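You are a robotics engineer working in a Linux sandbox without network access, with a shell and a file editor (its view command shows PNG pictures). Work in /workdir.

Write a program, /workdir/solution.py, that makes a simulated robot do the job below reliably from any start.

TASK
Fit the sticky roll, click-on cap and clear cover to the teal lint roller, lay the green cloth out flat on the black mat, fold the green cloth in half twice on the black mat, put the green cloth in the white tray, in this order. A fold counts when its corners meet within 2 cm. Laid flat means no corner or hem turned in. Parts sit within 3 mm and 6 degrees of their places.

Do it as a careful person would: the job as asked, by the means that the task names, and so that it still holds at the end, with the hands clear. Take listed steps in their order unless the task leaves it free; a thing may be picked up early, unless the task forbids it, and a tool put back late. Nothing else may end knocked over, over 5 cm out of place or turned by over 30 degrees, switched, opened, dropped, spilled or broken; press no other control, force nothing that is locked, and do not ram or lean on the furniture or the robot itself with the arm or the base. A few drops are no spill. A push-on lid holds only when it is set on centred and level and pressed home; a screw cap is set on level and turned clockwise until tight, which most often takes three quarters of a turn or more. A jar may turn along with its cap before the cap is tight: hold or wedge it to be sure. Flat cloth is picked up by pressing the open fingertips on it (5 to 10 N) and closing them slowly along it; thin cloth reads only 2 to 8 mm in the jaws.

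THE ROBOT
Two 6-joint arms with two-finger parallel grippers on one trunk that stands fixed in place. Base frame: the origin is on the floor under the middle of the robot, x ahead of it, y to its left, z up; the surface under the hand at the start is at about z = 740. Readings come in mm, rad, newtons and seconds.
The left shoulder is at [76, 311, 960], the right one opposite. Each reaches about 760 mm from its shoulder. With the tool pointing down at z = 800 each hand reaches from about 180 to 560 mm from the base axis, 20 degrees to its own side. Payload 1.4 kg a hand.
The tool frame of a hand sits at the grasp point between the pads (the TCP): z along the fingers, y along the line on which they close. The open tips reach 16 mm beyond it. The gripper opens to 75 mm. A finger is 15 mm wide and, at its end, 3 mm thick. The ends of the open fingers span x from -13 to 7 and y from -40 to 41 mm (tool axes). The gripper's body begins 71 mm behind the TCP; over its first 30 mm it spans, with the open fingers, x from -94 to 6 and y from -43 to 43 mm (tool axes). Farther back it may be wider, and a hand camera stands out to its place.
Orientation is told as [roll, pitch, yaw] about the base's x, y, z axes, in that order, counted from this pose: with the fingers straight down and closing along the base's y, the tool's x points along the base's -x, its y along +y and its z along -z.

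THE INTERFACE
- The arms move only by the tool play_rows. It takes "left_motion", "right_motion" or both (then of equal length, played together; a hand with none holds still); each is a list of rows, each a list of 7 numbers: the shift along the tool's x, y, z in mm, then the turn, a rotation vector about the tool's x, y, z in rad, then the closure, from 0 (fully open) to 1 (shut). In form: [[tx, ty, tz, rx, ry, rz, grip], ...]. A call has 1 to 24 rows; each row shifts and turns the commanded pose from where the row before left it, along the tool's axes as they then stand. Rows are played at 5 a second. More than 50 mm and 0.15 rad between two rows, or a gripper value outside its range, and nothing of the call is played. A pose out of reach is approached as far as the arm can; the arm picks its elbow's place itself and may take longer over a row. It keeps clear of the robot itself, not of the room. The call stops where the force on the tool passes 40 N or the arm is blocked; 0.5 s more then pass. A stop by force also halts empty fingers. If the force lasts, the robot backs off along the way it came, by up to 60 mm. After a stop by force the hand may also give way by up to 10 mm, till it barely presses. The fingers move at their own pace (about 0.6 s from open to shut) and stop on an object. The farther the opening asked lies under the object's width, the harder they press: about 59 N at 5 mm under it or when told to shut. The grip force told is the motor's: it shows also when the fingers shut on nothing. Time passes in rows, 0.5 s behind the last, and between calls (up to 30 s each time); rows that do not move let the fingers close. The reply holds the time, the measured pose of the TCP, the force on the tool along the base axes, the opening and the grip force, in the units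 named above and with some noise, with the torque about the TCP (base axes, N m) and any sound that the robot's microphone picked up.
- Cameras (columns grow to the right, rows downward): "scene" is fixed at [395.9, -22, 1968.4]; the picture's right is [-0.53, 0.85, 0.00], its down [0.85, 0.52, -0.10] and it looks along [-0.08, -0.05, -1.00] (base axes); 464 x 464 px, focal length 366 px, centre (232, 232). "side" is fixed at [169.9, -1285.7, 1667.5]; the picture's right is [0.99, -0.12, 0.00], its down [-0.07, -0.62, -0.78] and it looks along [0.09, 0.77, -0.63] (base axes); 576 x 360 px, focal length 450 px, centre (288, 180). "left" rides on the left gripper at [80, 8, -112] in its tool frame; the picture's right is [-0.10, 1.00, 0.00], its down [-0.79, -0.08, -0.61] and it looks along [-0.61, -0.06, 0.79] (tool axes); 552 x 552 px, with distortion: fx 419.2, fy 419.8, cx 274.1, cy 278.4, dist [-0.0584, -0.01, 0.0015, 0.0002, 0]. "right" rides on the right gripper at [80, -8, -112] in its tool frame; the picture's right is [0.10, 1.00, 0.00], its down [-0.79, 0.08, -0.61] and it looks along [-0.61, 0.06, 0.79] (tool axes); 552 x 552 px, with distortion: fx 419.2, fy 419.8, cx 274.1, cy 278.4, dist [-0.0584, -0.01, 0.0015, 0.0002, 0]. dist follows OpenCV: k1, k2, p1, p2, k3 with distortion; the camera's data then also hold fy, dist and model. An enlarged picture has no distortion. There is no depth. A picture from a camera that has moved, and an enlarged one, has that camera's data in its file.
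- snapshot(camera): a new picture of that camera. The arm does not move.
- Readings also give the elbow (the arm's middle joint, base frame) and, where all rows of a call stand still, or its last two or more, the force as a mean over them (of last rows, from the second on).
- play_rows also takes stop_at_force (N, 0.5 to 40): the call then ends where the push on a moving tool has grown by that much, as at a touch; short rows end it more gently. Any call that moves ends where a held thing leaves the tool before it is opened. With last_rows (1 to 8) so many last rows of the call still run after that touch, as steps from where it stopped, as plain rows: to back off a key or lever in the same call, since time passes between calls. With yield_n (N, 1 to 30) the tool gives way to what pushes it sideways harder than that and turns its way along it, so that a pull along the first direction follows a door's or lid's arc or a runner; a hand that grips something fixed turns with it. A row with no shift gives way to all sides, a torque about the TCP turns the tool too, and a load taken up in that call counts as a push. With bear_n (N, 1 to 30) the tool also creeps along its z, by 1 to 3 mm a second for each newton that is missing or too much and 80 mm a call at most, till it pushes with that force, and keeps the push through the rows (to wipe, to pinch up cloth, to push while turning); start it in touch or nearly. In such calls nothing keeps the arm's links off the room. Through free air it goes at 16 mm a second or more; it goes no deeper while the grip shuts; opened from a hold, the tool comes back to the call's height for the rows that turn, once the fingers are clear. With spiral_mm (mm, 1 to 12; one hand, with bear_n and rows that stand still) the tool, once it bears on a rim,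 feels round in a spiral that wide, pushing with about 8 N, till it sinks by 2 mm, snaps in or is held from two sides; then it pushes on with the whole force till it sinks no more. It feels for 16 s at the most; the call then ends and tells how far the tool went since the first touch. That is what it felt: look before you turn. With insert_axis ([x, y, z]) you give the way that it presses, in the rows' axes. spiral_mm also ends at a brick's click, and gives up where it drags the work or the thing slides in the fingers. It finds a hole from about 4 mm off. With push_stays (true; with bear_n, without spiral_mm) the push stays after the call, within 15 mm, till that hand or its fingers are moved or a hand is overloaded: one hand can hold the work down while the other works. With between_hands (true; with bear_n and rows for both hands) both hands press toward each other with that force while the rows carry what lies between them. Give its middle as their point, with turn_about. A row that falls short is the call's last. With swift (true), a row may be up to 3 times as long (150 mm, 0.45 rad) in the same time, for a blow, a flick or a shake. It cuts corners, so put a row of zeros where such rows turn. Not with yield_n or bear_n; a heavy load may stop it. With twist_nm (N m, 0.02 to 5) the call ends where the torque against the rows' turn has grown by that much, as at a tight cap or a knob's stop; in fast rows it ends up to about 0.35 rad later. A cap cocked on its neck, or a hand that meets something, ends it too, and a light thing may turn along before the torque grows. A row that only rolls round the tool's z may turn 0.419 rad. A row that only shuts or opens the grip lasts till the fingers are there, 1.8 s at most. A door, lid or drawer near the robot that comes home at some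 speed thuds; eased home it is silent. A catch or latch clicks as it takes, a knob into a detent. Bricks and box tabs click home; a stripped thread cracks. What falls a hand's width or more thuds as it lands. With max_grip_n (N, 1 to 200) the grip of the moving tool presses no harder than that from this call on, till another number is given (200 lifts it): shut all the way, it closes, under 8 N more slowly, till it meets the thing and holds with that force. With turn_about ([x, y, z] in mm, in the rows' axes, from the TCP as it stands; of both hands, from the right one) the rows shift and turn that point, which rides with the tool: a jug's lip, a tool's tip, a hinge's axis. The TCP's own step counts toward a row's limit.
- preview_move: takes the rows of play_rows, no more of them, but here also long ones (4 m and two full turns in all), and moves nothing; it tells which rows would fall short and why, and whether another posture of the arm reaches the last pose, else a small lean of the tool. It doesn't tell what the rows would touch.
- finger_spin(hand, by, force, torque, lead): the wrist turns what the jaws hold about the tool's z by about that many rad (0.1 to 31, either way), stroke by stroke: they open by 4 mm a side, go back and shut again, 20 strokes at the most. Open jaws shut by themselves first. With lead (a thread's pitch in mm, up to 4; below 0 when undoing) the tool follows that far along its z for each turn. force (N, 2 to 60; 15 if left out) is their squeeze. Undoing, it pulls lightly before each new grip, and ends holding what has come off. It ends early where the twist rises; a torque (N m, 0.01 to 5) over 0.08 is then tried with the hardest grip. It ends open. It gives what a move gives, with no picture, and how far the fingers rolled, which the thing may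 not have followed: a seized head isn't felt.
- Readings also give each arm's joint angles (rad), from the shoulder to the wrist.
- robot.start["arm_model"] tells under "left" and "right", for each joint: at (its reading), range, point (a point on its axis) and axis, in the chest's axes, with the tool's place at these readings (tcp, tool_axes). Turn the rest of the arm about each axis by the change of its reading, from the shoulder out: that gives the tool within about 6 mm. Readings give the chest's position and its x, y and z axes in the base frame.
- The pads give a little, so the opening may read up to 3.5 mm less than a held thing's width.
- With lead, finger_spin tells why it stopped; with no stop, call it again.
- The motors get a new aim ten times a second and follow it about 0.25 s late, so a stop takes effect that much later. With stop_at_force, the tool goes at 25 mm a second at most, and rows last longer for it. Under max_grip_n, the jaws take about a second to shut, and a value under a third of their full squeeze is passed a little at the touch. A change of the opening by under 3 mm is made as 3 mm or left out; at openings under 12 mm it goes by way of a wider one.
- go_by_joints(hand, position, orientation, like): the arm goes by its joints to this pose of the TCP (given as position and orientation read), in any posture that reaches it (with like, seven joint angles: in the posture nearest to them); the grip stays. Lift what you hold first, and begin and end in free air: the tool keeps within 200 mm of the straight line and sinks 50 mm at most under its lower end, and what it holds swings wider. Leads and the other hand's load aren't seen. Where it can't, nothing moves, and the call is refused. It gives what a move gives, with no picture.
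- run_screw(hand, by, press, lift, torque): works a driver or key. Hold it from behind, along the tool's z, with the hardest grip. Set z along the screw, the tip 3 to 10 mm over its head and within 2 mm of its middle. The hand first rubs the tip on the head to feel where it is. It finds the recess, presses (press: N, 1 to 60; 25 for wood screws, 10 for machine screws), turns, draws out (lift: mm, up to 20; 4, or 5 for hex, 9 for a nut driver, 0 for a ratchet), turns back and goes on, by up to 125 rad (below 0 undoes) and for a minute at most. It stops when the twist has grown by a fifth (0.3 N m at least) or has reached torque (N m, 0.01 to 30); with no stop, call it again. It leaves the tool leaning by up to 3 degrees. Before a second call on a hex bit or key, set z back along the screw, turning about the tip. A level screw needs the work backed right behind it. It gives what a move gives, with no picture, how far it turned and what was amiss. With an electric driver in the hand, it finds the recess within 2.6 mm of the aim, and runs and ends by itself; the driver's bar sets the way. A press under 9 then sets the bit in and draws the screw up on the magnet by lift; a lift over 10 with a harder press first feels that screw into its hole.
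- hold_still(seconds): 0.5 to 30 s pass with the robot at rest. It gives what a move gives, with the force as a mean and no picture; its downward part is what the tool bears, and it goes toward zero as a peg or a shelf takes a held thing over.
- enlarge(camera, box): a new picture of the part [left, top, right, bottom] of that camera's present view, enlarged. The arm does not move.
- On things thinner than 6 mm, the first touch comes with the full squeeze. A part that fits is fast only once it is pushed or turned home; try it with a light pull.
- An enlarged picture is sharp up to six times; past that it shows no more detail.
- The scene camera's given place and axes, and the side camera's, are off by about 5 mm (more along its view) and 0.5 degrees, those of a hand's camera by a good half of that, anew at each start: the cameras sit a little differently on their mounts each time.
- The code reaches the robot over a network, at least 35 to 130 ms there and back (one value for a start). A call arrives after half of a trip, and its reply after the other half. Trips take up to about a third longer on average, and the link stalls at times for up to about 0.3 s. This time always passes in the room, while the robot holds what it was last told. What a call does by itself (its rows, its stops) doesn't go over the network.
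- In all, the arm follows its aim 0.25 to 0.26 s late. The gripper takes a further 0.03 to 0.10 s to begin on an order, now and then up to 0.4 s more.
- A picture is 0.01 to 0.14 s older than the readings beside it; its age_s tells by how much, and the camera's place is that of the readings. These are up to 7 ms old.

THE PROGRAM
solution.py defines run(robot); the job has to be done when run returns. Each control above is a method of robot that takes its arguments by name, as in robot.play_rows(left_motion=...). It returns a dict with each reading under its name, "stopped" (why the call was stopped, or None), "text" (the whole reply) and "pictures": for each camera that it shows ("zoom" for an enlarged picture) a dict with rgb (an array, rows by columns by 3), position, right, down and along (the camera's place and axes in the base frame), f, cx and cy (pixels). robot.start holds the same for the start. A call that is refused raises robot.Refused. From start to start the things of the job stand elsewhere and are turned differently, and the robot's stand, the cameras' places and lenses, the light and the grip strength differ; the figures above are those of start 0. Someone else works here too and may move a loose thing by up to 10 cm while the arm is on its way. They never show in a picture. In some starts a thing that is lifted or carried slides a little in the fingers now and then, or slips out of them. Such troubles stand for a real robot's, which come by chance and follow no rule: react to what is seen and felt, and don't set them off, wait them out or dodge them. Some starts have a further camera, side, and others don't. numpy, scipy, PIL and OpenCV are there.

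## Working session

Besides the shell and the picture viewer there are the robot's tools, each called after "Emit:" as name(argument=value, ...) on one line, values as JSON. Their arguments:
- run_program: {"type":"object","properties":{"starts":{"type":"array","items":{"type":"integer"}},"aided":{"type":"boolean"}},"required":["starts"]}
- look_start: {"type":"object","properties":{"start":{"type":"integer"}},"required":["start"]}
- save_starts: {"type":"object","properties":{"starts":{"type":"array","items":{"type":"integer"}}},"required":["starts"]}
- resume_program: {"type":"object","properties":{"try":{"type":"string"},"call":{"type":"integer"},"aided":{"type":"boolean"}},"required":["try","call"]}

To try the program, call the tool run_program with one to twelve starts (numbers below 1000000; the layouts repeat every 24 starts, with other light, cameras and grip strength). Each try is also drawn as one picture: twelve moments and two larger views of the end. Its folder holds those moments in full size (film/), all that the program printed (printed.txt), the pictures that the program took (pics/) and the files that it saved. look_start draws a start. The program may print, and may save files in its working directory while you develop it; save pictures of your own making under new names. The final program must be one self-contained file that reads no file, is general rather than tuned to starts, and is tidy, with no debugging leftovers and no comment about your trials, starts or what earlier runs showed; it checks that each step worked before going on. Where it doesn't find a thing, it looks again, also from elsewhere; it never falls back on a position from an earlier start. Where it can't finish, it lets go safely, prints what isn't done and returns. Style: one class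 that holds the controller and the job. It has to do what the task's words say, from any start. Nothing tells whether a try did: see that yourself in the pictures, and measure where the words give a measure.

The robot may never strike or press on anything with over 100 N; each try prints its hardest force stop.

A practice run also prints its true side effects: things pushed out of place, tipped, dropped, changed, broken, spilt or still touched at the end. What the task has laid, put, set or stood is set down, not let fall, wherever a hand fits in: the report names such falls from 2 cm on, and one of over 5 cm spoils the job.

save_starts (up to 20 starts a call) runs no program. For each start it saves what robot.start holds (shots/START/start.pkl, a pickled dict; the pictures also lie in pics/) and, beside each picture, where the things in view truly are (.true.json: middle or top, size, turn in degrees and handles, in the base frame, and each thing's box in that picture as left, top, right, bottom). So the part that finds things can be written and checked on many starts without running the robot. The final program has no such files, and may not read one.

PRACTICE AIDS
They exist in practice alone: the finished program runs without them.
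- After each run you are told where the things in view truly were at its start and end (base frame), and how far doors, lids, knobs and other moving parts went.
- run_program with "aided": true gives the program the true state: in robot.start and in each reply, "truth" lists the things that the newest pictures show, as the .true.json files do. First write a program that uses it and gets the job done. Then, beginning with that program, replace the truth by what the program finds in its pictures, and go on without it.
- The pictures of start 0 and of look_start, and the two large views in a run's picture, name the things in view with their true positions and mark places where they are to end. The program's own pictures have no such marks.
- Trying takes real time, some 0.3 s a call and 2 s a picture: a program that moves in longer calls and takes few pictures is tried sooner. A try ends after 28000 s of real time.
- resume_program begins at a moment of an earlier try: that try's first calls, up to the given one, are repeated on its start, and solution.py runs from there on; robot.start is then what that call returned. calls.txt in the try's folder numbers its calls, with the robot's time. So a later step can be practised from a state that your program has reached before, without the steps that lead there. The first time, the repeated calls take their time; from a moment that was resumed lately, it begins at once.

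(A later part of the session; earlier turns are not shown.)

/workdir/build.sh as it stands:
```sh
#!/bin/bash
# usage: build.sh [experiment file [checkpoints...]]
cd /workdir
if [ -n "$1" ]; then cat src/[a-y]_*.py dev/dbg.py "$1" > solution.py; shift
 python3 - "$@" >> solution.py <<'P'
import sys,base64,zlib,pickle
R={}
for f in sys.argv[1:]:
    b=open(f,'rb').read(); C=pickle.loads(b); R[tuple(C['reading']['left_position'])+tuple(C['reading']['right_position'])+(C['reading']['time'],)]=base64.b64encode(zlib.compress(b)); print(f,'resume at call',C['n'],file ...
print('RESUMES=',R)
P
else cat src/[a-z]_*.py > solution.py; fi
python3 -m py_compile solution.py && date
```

```bash
cd /workdir; cat src/b_parts.py
```

```text
# ---------------------------------------------------------------- round parts

# Profiles from foot to top as (radius, height, whether the ring there shows as an edge).
PROFILES = {
    "roller": np.array([(0, 0, 0), (34, 0, 0), (34, 6, 1), (14, 14, 0), (11, 30, 0), (13, 62, 0), (27.5, 66, 0),
                        (27.5, 73, 1), (26.5, 74, 0), (17, 74, 0), (17, 171, 1), (14, 174, 1), (8, 174, 0),
                        (8, 182.3, 1), (6.8, 183.5, 0), (0, 183.5, 0)]),
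    "roll": np.array([(0, 0, 0), (24, 0, 1), (24, 100, 1), (18, 100, 1), (0, 100, 0)], float),
    "cap": np.array([(0, 0, 0), (21, 0, 1), (21, 11.5, 0), (19.5, 13, 0), (0, 13, 0)]),
    "cover": np.array([(0, 0, 0), (27.5, 0, 1), (27.5, 5.5, 1), (27.5, 118.4, 1), (25.9, 120, 1), (0, 120, 0)])}
# Where each part is held: its width and the height there, and the point of the tool that goes to its axis.
GRIPS = {"roller": (34.0, 150.0, (-3, 0, 0)), "roll": (48.0, 70.0, (-3, 0, 0)),
         "cap": (42.0, 8.0, (-1, 0, 12)), "cover": (55.0, 88.0, (-3, 0, 0)),
         "roller with roll": (16.0, 181.0, (-1, 0, 12)), "roller with cap": (42.0, 183.0, (-1, 0, 12))}
LYING = {"roller": deg(95.5), "roll": deg(90), "cap": deg(90), "cover": deg(90)}  # how far each can tip over
SEATS = {"roll": 74.0, "cap": 175.0, "cover": 74.0}  # height of each part's foot on the roller
TURNS = deg(np.arange(-180, 180, 15))
SPINS = make_pose(np.zeros(3), turn(2, TURNS))  # turns of a part about its axis, which all look alike
CIRCLE = SPINS[:, :3, 0]


def part_height(name):
    return PROFILES[name][-1, 1]


def part_radius(name):
    return PROFILES[name][:, 0].max()


def standing(place, height=0.0, yaw=0.0):
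    """The pose of an upright part whose foot is so high over a place."""
    return make_pose(place + height * UP, turn(2, yaw))


def lifted(pose, height):
    """A part's pose moved along its own axis."""
    return shifted(pose, height * pose[..., :3, 2])


def midpoint(name, pose):
    return lifted(pose, part_height(name) / 2)[..., :3, 3]


def resting(name, place, tip, yaw=0.0):
    """The pose of a part that rests on a place, with its top tipped over by an angle toward `yaw`."""
    radii, heights, _ = PROFILES[name].T
    foot = -part_height(name) / 2 * np.sin(tip), 0.0, np.max(radii * abs(np.sin(tip)) - heights * np.cos(tip))
    return standing(place, 0.0, yaw) @ make_pose(foot, turn(1, tip))


def upright(pose):
    return pose[2, 2] > 0.9


def on_end(pose):
    return abs(pose[2, 2]) > 0.9


def settled(name, pose):
    """The pose in which a part comes to rest on the table, from one that is near to it."""
    place = on_table(midpoint(name, pose))
    if abs(pose[2, 2]) > 0.4:
        return resting(name, place, np.pi * (pose[2, 2] < 0), bearing("left", place))
    return resting(name, place, LYING[name], direction(pose[:2, 2]))


def turned_over(name, pose):
    return pose @ make_pose(part_height(name) * UP, turn(0, np.pi))


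def on_table(points):
    return np.insert(np.asarray(points, float)[..., :2], 2, TABLE, axis=-1)


def around(place, radius, low, high):
    """The corners of an upright box about a place, between two heights over the table."""
    return np.array([[place[0] + x, place[1] + y, TABLE + z]
                     for x in (-radius, radius) for y in (-radius, radius) for z in (low, high)])


def part_spheres(name):
    """Small spheres (x, y, z, radius) that line a part's surface."""
    radii, heights, _ = PROFILES[name].T
    levels = np.linspace(6.5, heights[-1] - 6.5, int(heights[-1] / 25) + 1)
    angles = np.linspace(0, 2 * np.pi, 8, endpoint=False)
    return np.array([[radius * np.cos(angle), radius * np.sin(angle), z, 6.5]
                     for z, radius in zip(levels, np.interp(levels, heights, radii) - 5.0) for angle in angles])


def body_outline(profile, eye):
    """Points and tangents of the edges of a round body that face an eye, in the body's frame."""
    radii, heights, shows = profile.T
    widening, rise = np.diff(radii), np.diff(heights)
    distance, facing = np.hypot(eye[0], eye[1]), np.arctan2(eye[1], eye[0])
    points, tangents = [], []
    for i in range(1, len(profile) - 1):
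        angles = np.linspace(-np.pi, np.pi, int(2.5 * radii[i]), endpoint=False)
        below, above = (rise[k] * (distance * np.cos(angles) - radii[i]) > widening[k] * (eye[2] - heights[i])
                        for k in (i - 1, i))
        angles = angles[(below != above) | (below & (shows[i] > 0))] + facing
        flat = np.column_stack([np.cos(angles), np.sin(angles), 0 * angles])
        points.append(radii[i] * flat + heights[i] * UP)
        tangents.append(np.cross(UP, flat))
        if rise[i] > 5.0 and widening[i] == 0 and distance > radii[i]:
            levels = np.arange(heights[i] + 1.5, heights[i + 1], 2.5)
            for angle in facing + np.arccos(radii[i] / distance) * np.array([-1, 1]):
                points.append(radii[i] * np.array([np.cos(angle), np.sin(angle), 0]) + np.outer(levels, UP))
                tangents.append(np.tile(UP, (len(levels), 1)))
    return np.vstack(points), np.vstack(tangents)


def hidden(points, eye, name, pose):
    """Which points a part hides from an eye."""
    lengths = np.arange(3.0, 220.0, 3.0)[:, None, None]
    probes = transform(np.linalg.inv(pose), points + lengths * unit(eye - points))
    radii = np.interp(probes[..., 2], PROFILES[name][:, 1], PROFILES[name][:, 0], left=0, right=0)
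    return np.any(np.hypot(probes[..., 0], probes[..., 1]) < radii - 0.3, axis=0)


def seen_outline(view, group, pose, blockers=()):
    """The visible edges of parts stacked as [(name, height)], in the frame of the group."""
    eye = transform(np.linalg.inv(pose), [view["pose"][:3, 3]])[0]
    solids = [(name, make_pose(height * UP, np.eye(3))) for name, height in group]
    outlines = [body_outline(PROFILES[name], eye - height * UP) for name, height in group]
    points = np.vstack([outline[0] + height * UP for outline, (_, height) in zip(outlines, group)])
    tangents = np.vstack([outline[1] for outline in outlines])
    seen = in_sight(view["mask"], project(view, transform(pose, points)), 8)
    for name, place in solids + [(name, np.linalg.inv(pose) @ place) for name, place in blockers]:
        if name != "cover":
            seen &= ~hidden(points, eye, name, place)
    return points[seen], tangents[seen]


def edge_normals(view, pose, points, tangents):
    return outward_normals(view, transform(pose, points), tangents @ pose[:3, :3].T, np.zeros(3))


def lookup(image, pixels):
    pixels = (pixels - 0.5).astype(np.float32)
    return cv2.remap(image, pixels[..., 0], pixels[..., 1], cv2.INTER_LINEAR, borderMode=cv2.BORDER_REPLICATE)


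def edge_field(image, blur):
    """For each pixel how clearly an edge runs through it, as cosine and sine of twice its direction."""
    smooth = np.log(cv2.GaussianBlur(image.astype(np.float32), (0, 0), 1.3) + 12.0)
    down, across = np.gradient(smooth, axis=(0, 1))
    strength = np.sum(across ** 2 + down ** 2, axis=2, keepdims=True) + 0.012 ** 2
    field = np.dstack([np.sum(across ** 2 - down ** 2, axis=2), np.sum(2 * across * down, axis=2)]) / strength
    return cv2.GaussianBlur(field, (0, 0), blur)


def best_match(view, outline, pose, candidates, blur):
    """Of several poses near a given one, that whose outline follows the picture's edges best."""
    points, tangents = (part[::max(1, len(part) // 120)] for part in outline)
    x, y = edge_normals(view, pose, points, tangents)[1].T
    field = lookup(edge_field(view["rgb"], blur), project(view, transform(candidates, points)))
    return candidates[np.sum(field * np.column_stack([x * x - y * y, 2 * x * y]), axis=(1, 2)).argmax()]


def nearest_edges(image, pixels, normals, reach):
    """The clear change of colour that is nearest to each pixel along its normal, and whether there is one."""
    steps = np.arange(-reach - 1.5, reach + 1.75, 0.5)
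    sideways = normals[:, None, ::-1] * [1, -1]
    profile = np.mean([lookup(image, pixels[:, None] + steps[:, None] * normals[:, None] + offset * sideways)
                       for offset in (-2, 0, 2)], axis=0)
    slope = np.linalg.norm(profile[:, 4:] - profile[:, :-4], axis=2) / (profile.mean(axis=(1, 2))[:, None] + 20.0)
    before, top, after = slope[:, :-2], slope[:, 1:-1], slope[:, 2:]
    worth = np.where((top >= before) & (top > after), top / (top + 0.15) * np.exp(-(steps[3:-3] / reach) ** 2), 0.0)
    at = np.arange(len(pixels)), worth.argmax(axis=1)
    fine = (before[at] - after[at]) / (2 * np.minimum(before[at] - 2 * top[at] + after[at], -1e-9))
    return pixels + (steps[3:-3][at[1]] + 0.5 * fine)[:, None] * normals, (worth[at] > 0) & (top[at] > 0.03)


def fit_body(view, group, pose, spread, search=(), pivot=0.0, blockers=()):
    """The pose of stacked parts that fits the picture's edges, and the share of their outline that is found.

    `spread` tells how far the given pose may be off in each shift and turn about a point of the axis,
    and how far the body may be squeezed along its y; `search` lists (index into these, values) to try first.
    """
    lift = standing(np.zeros(3), pivot)
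    outline = seen_outline(view, group, pose, blockers)
    if len(outline[0]) < 25:
        return pose, 0.0
    scale = view["f"] / np.linalg.norm(transform(pose, outline[0]).mean(axis=0) - view["pose"][:3, 3])
    if search:
        grids = np.meshgrid(*[values for _, values in search])
        changes = np.zeros((grids[0].size, 6))
        changes[:, [index for index, _ in search]] = np.column_stack([grid.ravel() for grid in grids])
        candidates = pose @ lift @ small_pose(changes) @ np.linalg.inv(lift)
        pose = best_match(view, outline, pose, candidates, max(1.0, 0.5 * scale))
    image, start, scaled = cv2.GaussianBlur(view["rgb"].astype(np.float32), (0, 0), 0.8), pose @ lift, np.zeros(7)

    def moved(values):
        squeeze = np.diag(1.0 + values[6] * spread[6] * np.array([1, -1, 0, 0]))
        return start @ small_pose((values * spread)[:6]) @ squeeze @ np.linalg.inv(lift)

    def misfits(values):
        return np.sum((project(view, transform(moved(values), points)) - places) * normals, axis=1) * found

    for reach in (2.0, 1.2, 0.8):
        points, tangents = seen_outline(view, group, moved(scaled), blockers)
        if len(points) < 25:
            return pose, 0.0
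        pixels, normals = edge_normals(view, moved(scaled), points, tangents)
        places, found = nearest_edges(image, pixels, normals, max(3, round(reach * scale)))
        noise, weight = max(1.0, 0.6 * reach * scale), np.sqrt(min(1.0, 60 / len(points)))
        scaled = robust_fit(lambda values: weight * misfits(values) / noise, scaled, rounds=2, soft=0.6 * weight)
    return moved(np.append(scaled[:6], 0.0)), np.mean(found & (np.abs(misfits(scaled)) < max(0.8, 0.4 * scale)))


# ---------------------------------------------------------------- finding things

# Colours as the logarithms of red and of blue over green, with how far each may be off.
TINTS = {"roller": (-0.7, 0.03, 0.4), "roll": (0.035, -0.055, 0.28), "cap": (0.6, -0.7, 0.3),
         "cover": (-0.05, 0.0, 0.15), "cloth": (-0.5, -0.65, 0.4)}


def chroma(image):
    logs = np.log(cv2.GaussianBlur(image.astype(np.float32), (0, 0), 1.0) + 6.0)
    return logs[..., [0, 2]] - logs[..., 1:2]


def tinted(image, cast, name):
    """Which pixels have about the colour of a thing."""
    return np.linalg.norm(chroma(image) - cast - TINTS[name][:2], axis=2) < TINTS[name][2]


def likeness(image, cast, name):
    """How far each pixel's colour goes from grey toward that of a thing, from 0 to 1."""
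    tint = np.array(TINTS[name][:2])
    return np.clip((chroma(image) - cast) @ tint / (tint @ tint), 0.0, 1.0) * tinted(image, cast, name)


def silhouette(view, group, pose, z, low, step, size):
    """Stacked parts as they show in a square plan image at height z."""
    mask = np.zeros((size, size), np.uint8)
    for name, foot in group:
        rings = PROFILES[name][:, :1, None] * CIRCLE + (foot + PROFILES[name][:, 1:2, None]) * UP
        flat = (at_height(view, project(view, transform(pose, rings)), z)[..., :2] - low) / step
        for band in np.concatenate([flat[:-1], flat[1:]], axis=1):
            cv2.fillConvexPoly(mask, cv2.convexHull(np.int32(16 * band[:, ::-1].clip(-size, 2 * size))), 1, shift=4)
    return mask


def colour_match(view, group, poses, reach):
    """Of several poses that whose silhouette stands out most by its colour, when shifted a little; and how much."""
    name, step, half = group[0][0], 3.0, 45
    middle = midpoint(name, poses[0])
    low, steps = middle[:2] - step * half, int(reach / step)
    plan = plan_image(view, low - step * steps, middle[:2] + step * (half + steps + 0.5), middle[2], step)
    like = np.float32(np.max([likeness(plan, view["cast"], part) for part, _ in group], axis=0))
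    best = -1.0, poses[0]
    for pose in poses:
        mask = silhouette(view, group, pose, middle[2], low, step, 2 * half + 1)
        fringe = cv2.dilate(mask, np.ones((7, 7))) - mask
        scores = cv2.matchTemplate(like, np.float32(mask / (mask.sum() + 1) - fringe / (fringe.sum() + 1)), cv2.TM_CCORR)
        if scores.max() > best[0]:
            shift = np.subtract(np.unravel_index(scores.argmax(), scores.shape), steps)
            best = scores.max(), shifted(pose, np.append(step * shift, 0.0))
    return best


def spot(view, group, low, high):
    """Likely poses of a part with their merits: upright and lying, at the clearest patches of its colour."""
    name, step = group[0][0], 3.0
    like = likeness(plan_image(view, low, high, TABLE + 20.0, step), view["cast"], name)
    patches = cv2.GaussianBlur(like, (0, 0), 4.0) - cv2.GaussianBlur(like, (0, 0), 12.0)
    peaks = np.argwhere((patches == ndimage.maximum_filter(patches, 25)) & (patches > 0.12))
    pixels = project(view, on_table(low + step * peaks[np.argsort(-patches[tuple(peaks.T)])[:6]]) + 20.0 * UP)
    guesses = []
    for pixel, (tip, yaws) in itertools.product(pixels, ((0.0, np.zeros(1)), (LYING[name], deg(np.arange(0, 360, 10))))):
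        place = at_height(view, pixel, midpoint(name, resting(name, TABLE * UP, tip))[2])
        guesses.append(colour_match(view, group, resting(name, on_table(place), tip, yaws), 54.0))
    return sorted((guess for guess in guesses if guess[0] > 0.25), key=lambda guess: -guess[0])[:4]


def in_full_view(view, name, pose):
    """Whether a picture shows a part whole, with some room about it."""
    ends = transform(pose, [[0.0, 0.0, 0.0], part_height(name) * UP])
    return in_sight(view["mask"], project(view, ends[:, None] + (part_radius(name) + 8.0) * CIRCLE), 0).mean() > 0.95


def hollow_shows(view, pose):
    """Whether the open side of the cap faces the camera."""
    facing = unit(view["pose"][:3, 3] - pose[:3, 3]) @ pose[:3, 2]
    face = lifted(pose, part_height("cap") * (facing > 0))
    middle, ring = (sample(brightness(view), project(view, transform(face, radius * CIRCLE))).mean() for radius in (4.0, 15.0))
    return middle < ring - 0.2
```

```bash
cd /workdir; ./build.sh; awk '{print length}' solution.py | sort -n | tail -5; awk 'length>125' solution.py | wc -l; grep -n -B4 -E "^(class Job|# -----|    # -----|def run)" solution.py | grep -vE "^--" | cut -c1-90 | head -120; python3 -m pyflakes solution.py 2>&1 | head
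```

```text
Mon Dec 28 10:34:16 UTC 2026
131
133
133
136
138
20
69-
70-SETBACKS = (Trouble, ValueError, IndexError, cv2.error)  # the others come of pictures 
71-
72-
73:# ---------------------------------------------------------------- geometry
156-        values = values + change
157-    return values
158-
159-
160:# ---------------------------------------------------------------- kinematics
253-                              np.stack([centre for centre, _ in links], axis=-2)], axi
254-    return centres, np.concatenate([in_hand[:, 3], [radius for _, radius in links]])
255-
256-
257:# ---------------------------------------------------------------- pictures
367-    order = np.argsort(-stats[1:, cv2.CC_STAT_AREA]) + 1
368-    return [labels == label for label in order if stats[label, cv2.CC_STAT_AREA] >= le
369-
370-
371:# ---------------------------------------------------------------- round parts
577-        scaled = robust_fit(lambda values: weight * misfits(values) / noise, scaled, r
578-    return moved(np.append(scaled[:6], 0.0)), np.mean(found & (np.abs(misfits(scaled))
579-
580-
581:# ---------------------------------------------------------------- finding things
657-    middle, ring = (sample(brightness(view), project(view, transform(face, radius * CI
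658-    return middle < ring - 0.2
659-
660-
661:# ---------------------------------------------------------------- the cloth's outline
860-    top = [hem_depth(view, outline, corner, along, inward) for inward, along in (ways,
861-    return np.vstack([(steps - corner) @ ways.T, top])
862-
863-
864:class Job:
890-        self.view, self.outline = None, None  # the last picture of the cloth, and wha
891-        self.tried = []  # where it was last held
892-        self.misses = {hand: 0 for hand in HANDS}  # pinches in a row that came up emp
893-
894:    # ------------------------------------------------------------ readings
924-
925-    def force(self, hand):
926-        return np.array(self.reading.get(hand + "_mean force", self.reading[hand + "_f
927-
928:    # ------------------------------------------------------------ motion
1033-    def set_grip(self, hand, width, rows=3, **options):
1034-        closures = np.linspace(self.grip[hand], 1.0 - width / OPENING, rows + 1)[1:]
1035-        return self.play({hand: [self.aim[hand]] * rows}, {hand: closures}, **options
1036-
1037:    # ------------------------------------------------------------ planning
1143-        """Take the arms out of the scene camera's view of the table."""
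1144-        self.travel_together({hand: self.park_pose(hand) for hand in hands or HANDS
1145-                              if np.abs(self.goal[hand] - self.joints_for(hand, self.
1146-
1147:    # ------------------------------------------------------------ cameras
1197-                if depth > 60.0:
1198-                    cv2.circle(mask, tuple(pixel.astype(int).tolist()), int(view["f"]
1199-        return mask
1200-
1201:    # ------------------------------------------------------------ calibration
1297-            if np.median(self.fit_calibration(views)) > 0.75:
1298-                return
1299-        raise Trouble("the cameras could not be calibrated")
1300-
1301:    # ------------------------------------------------------------ finding the parts
1407-        for name in missing:
1408-            self.poses.pop(name, None)
1409-        return missing
1410-
1411:    # ------------------------------------------------------------ handling the parts
1579-            if merits.max() > 0 and depth < 2:
1580-                return self.move(min(ignore[1:], key=lambda other: np.linalg.norm((se
1581-        raise Trouble("the %s is out of reach" % name)
1582-
1583:    # ------------------------------------------------------------ the lint roller
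1752-            inward = step * ndimage.distance_transform_edt(np.any(patches, axis=0))[:
1753-            self.obstacles["cloth"] = [(*(low + 5 * step * index), 15.0, TABLE + min(
1754-                                       for index in np.argwhere(inward > 0)]
1755-
1756:    # ------------------------------------------------------------ seeing cloth and t
1822-        if outline is None:
1823-            raise Trouble("the lower half of the cloth is not to be seen")
1824-        return outline
1825-
1826:    # ------------------------------------------------------------ handling the cloth
1980-                place = np.array([self.mat[0] - 60.0, self.mat[1] + 40.0, TABLE + 30.
1981-                self.travel(hand, tool_pose(place, bearing(hand, place), deg(30)), ig
1982-            self.release([hand])
1983-
1984:    # ------------------------------------------------------------ spreading the clot
2079-            except SETBACKS as setback:
2080-                print("Trying again:", setback)
2081-        raise Trouble("the cloth could not be laid flat")
2082-
2083:    # ------------------------------------------------------------ folding the cloth
2183-            except SETBACKS as setback:
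2184-                print("Trying again:", setback)
2185-        raise Trouble("the cloth could not be folded and stowed")
2186-
2187:    # ------------------------------------------------------------ the whole job
2234-            print("The hands could not be taken clear:", setback)
2235-        print("Not done: " + "; ".join(name for _, name in steps) if steps else "The 
2236-
2237-
2238:def run(robot):
python3.13: No module named pyflakes
```

```bash
cd /workdir; awk 'length>120 {print FILENAME":"FNR": "$0}' src/*.py
```

```text
src/b_parts.py:256:         scores = cv2.matchTemplate(like, np.float32(mask / (mask.sum() + 1) - fringe / (fringe.sum() + 1)), cv2.TM_CCORR)
src/b_parts.py:271:     for pixel, (tip, yaws) in itertools.product(pixels, ((0.0, np.zeros(1)), (LYING[name], deg(np.arange(0, 360, 10))))):
src/b_parts.py:287:     middle, ring = (sample(brightness(view), project(view, transform(face, radius * CIRCLE))).mean() for radius in (4.0, 15.0))
src/b_shape.py:119:     corners = np.array([np.linalg.lstsq([normals[i - 1], normals[i]], offsets[[i - 1, i]], rcond=None)[0] for i in range(4)])
src/b_shape.py:160:             scores.append(cv2.filter2D(np.float32(signs), -1, np.float32(rim / rim.sum()), borderType=cv2.BORDER_CONSTANT))
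src/b_shape.py:191:     profiles = sample(brightness(view, 0.0), project(view, np.insert(points, 2, TABLE + 2.0, axis=-1)), 0.0).mean(axis=2)
src/c_ctrl.py:212:         lane = np.min(SIDE[hand] * centres[..., 1] - radii, axis=-1) - np.max(SIDE[hand] * others[..., 1] + other_radii, axis=-1)
src/c_ctrl.py:246:             ways = np.array([[start, a, b, goal] for a, b in itertools.product(stops(start, goal, spread), stops(goal, start, spread))])
src/d_roller.py:38:             return fit_body(view, group, pose, np.array([give, 5, 5, 0.08, 0.004, 0, 0]), search, part_height(name) / 2, blockers)
src/d_roller.py:87:         usable = (self.joint_room(joints) > 0.08) & (self.clearance(hand, joints) > 30.0) & (poses[:, 2, 3] > TABLE + 215)
src/d_roller.py:135:         poses = [shifted(rests @ standing(np.zeros(3), 0.0, twist), height * UP)[:, None] @ holds for height, twist in stages]
src/d_roller.py:142:         merit = np.minimum(gap, 20.0) / 20.0 + np.minimum(room, 0.25) / 0.25 + 2.0 - np.abs(joints[0, ..., 5]) / 2.0 - slant
src/d_roller.py:151:         view = self.look("left", np.vstack([around(middle, 60.0, 0.0, 30.0), lifted(self.poses[name], part_height(name))[:3, 3]]))
src/d_roller.py:173:         self.adopt_hold(name, tool_pose([away @ ahead, 0.0, away @ axis], 0.0, np.arctan2(tool[:3, 2] @ ahead, -tool[:3, 2] @ axis)))
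src/d_roller.py:200:         spread = np.array([1.2, 0.5, 1.2, 0.008, 0.03 if name == "cap" else 0.012, 0.0, 0.012 * (name in ("roll", "cover"))])
src/d_roller.py:202:         (pose, share), (slid, slid_share) = (fit_body(dict(view, mask=0 * view["mask"]), self.group(name), guess, spread, search,
src/d_roller.py:237:                 self.glide("left", *[shifted(rests[index], height * UP) @ self.hold for height in (15.0, -3.0)], speed=50.0)
src/d_roller.py:259:         return merit * (gap > 65.0) * (np.abs(reach - 440.0) < 80.0) * (off_mat > 220.0 if name == "roller" else off_mat < 0.0)
src/d_roller.py:263:         reached = [self.ways(name, rests, holds)[1] for place in self.spots(name)[:1] for rests in self.attitudes(name, place)]
src/d_roller.py:281:                 return self.move(min(ignore[1:], key=lambda other: np.linalg.norm((self.poses[other] - pose)[:2, 3])), depth + 1)
src/d_roller.py:306:         self.carry_part(poses[np.argmax(np.minimum(self.clearance("left", joints), 30.0) / 300.0 + self.joint_room(joints))])
src/d_roller.py:308:                                             around(self.held_pose()[:3, 3], 30.0, 200.0, 240.0 + part_height(self.held))]))
src/d_roller.py:367:         pose, share = fit_body(view, [(name, 0.0)], lifted(roller, SEATS[name]), np.array([0.7, 0.7, 3, 0.01, 0.01, 0, 0]),
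src/d_roller.py:368:                                [(2, np.arange(-2.0, 112.0))], blockers=[(part, lifted(roller, height)) for part, height in under])
src/d_roller.py:454:             self.obstacles["cloth"] = [(*(low + 5 * step * index), 15.0, TABLE + min(20.0 + 1.2 * inward[tuple(index)], 70.0))
src/e_cloth.py:109:         costs = costs + 0.4 * (np.abs(low) + np.abs(high)) + 3.0 * np.abs(low - np.clip(low, deg(-4), deg(24))) + 0.3 * (wanted[:, 0] < 0)
src/e_cloth.py:120:             if len(paths) == 1 or self.arms_apart("left", paths["left"][::2], paths["right"][::2], opening).min() > 22.0:
src/e_cloth.py:133:         return np.vstack([np.column_stack([before + across + slants, after + across + share * slants, cost * np.abs(slants)])
src/e_cloth.py:156:         self.follow({hand: self.line_path(hand, [shifted(pose, 0.7 * misses[hand])]) for hand, pose in poses.items()}, 60.0)
src/e_cloth.py:208:             paths[hand] = np.clip(self.line_path(hand, tip_pose(np.array(stations), pose[:3, :3])), JOINT_LOW, JOINT_HIGH)
src/e_cloth.py:217:         self.touch_down({hand: tip_pose(on_table(point) + 6.0 * UP, tool_pose(np.zeros(3), yaw, tilt)[:3, :3])}, PAT_FORCE)
src/e_cloth.py:275:         halves = np.linalg.norm(left - right) / 2 * np.column_stack([np.cos(angles), np.sin(angles), np.zeros((len(way), 2))])
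src/e_cloth.py:282:         grips = [(merit * self.random.uniform(0.85, 1.0) * np.sqrt(self.novelty(first) * self.novelty(second)), first, second)
src/e_cloth.py:334:         turns = {hand: self.edge_turns(hand, direction(ahead), direction(ahead), True)[:4] * [1, 1, 4] for hand in HANDS}
src/e_cloth.py:337:                                                    corners[near] + (inset + 12.0) * ahead - INSET * SIDE[hand] * leftward, 1.0, 10.0)
src/e_cloth.py:347:         self.carry({hand: self.nudged(hand, path, np.outer(shares, shifts[hand])) for hand, path in paths.items()}, 4, 5, 100.0)
src/e_cloth.py:349:             self.settle(hand, shifted(self.pose(hand), np.append(targets[hand] - fingertips(self.pose(hand))[:2], 0.0)), 2.0)
src/e_cloth.py:354:         held = np.array([axes @ (self.held_point(hand, paths[hand], -axes[0]) - corners[far]) for hand, far in zip(HANDS, (3, 2))])
src/e_cloth.py:391:         return self.see_folded((4.0, 5.0, 16.0, 16.0), CLOTH_SIDE / 2, {1: [lower, lower + lags[1] @ axes]}, tolerance)[0]
src/e_cloth.py:405:                         [*(start + 0.7 * hanging * inward), hanging + 50, 0], [*(end + 0.95 * hanging * back), hanging + 50, 1],
src/e_cloth.py:406:                         [*(end + 0.9 * hanging * back), hanging + 5, 1], [*(end + 0.6 * hanging * back), 0.75 * hanging, 1],
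```

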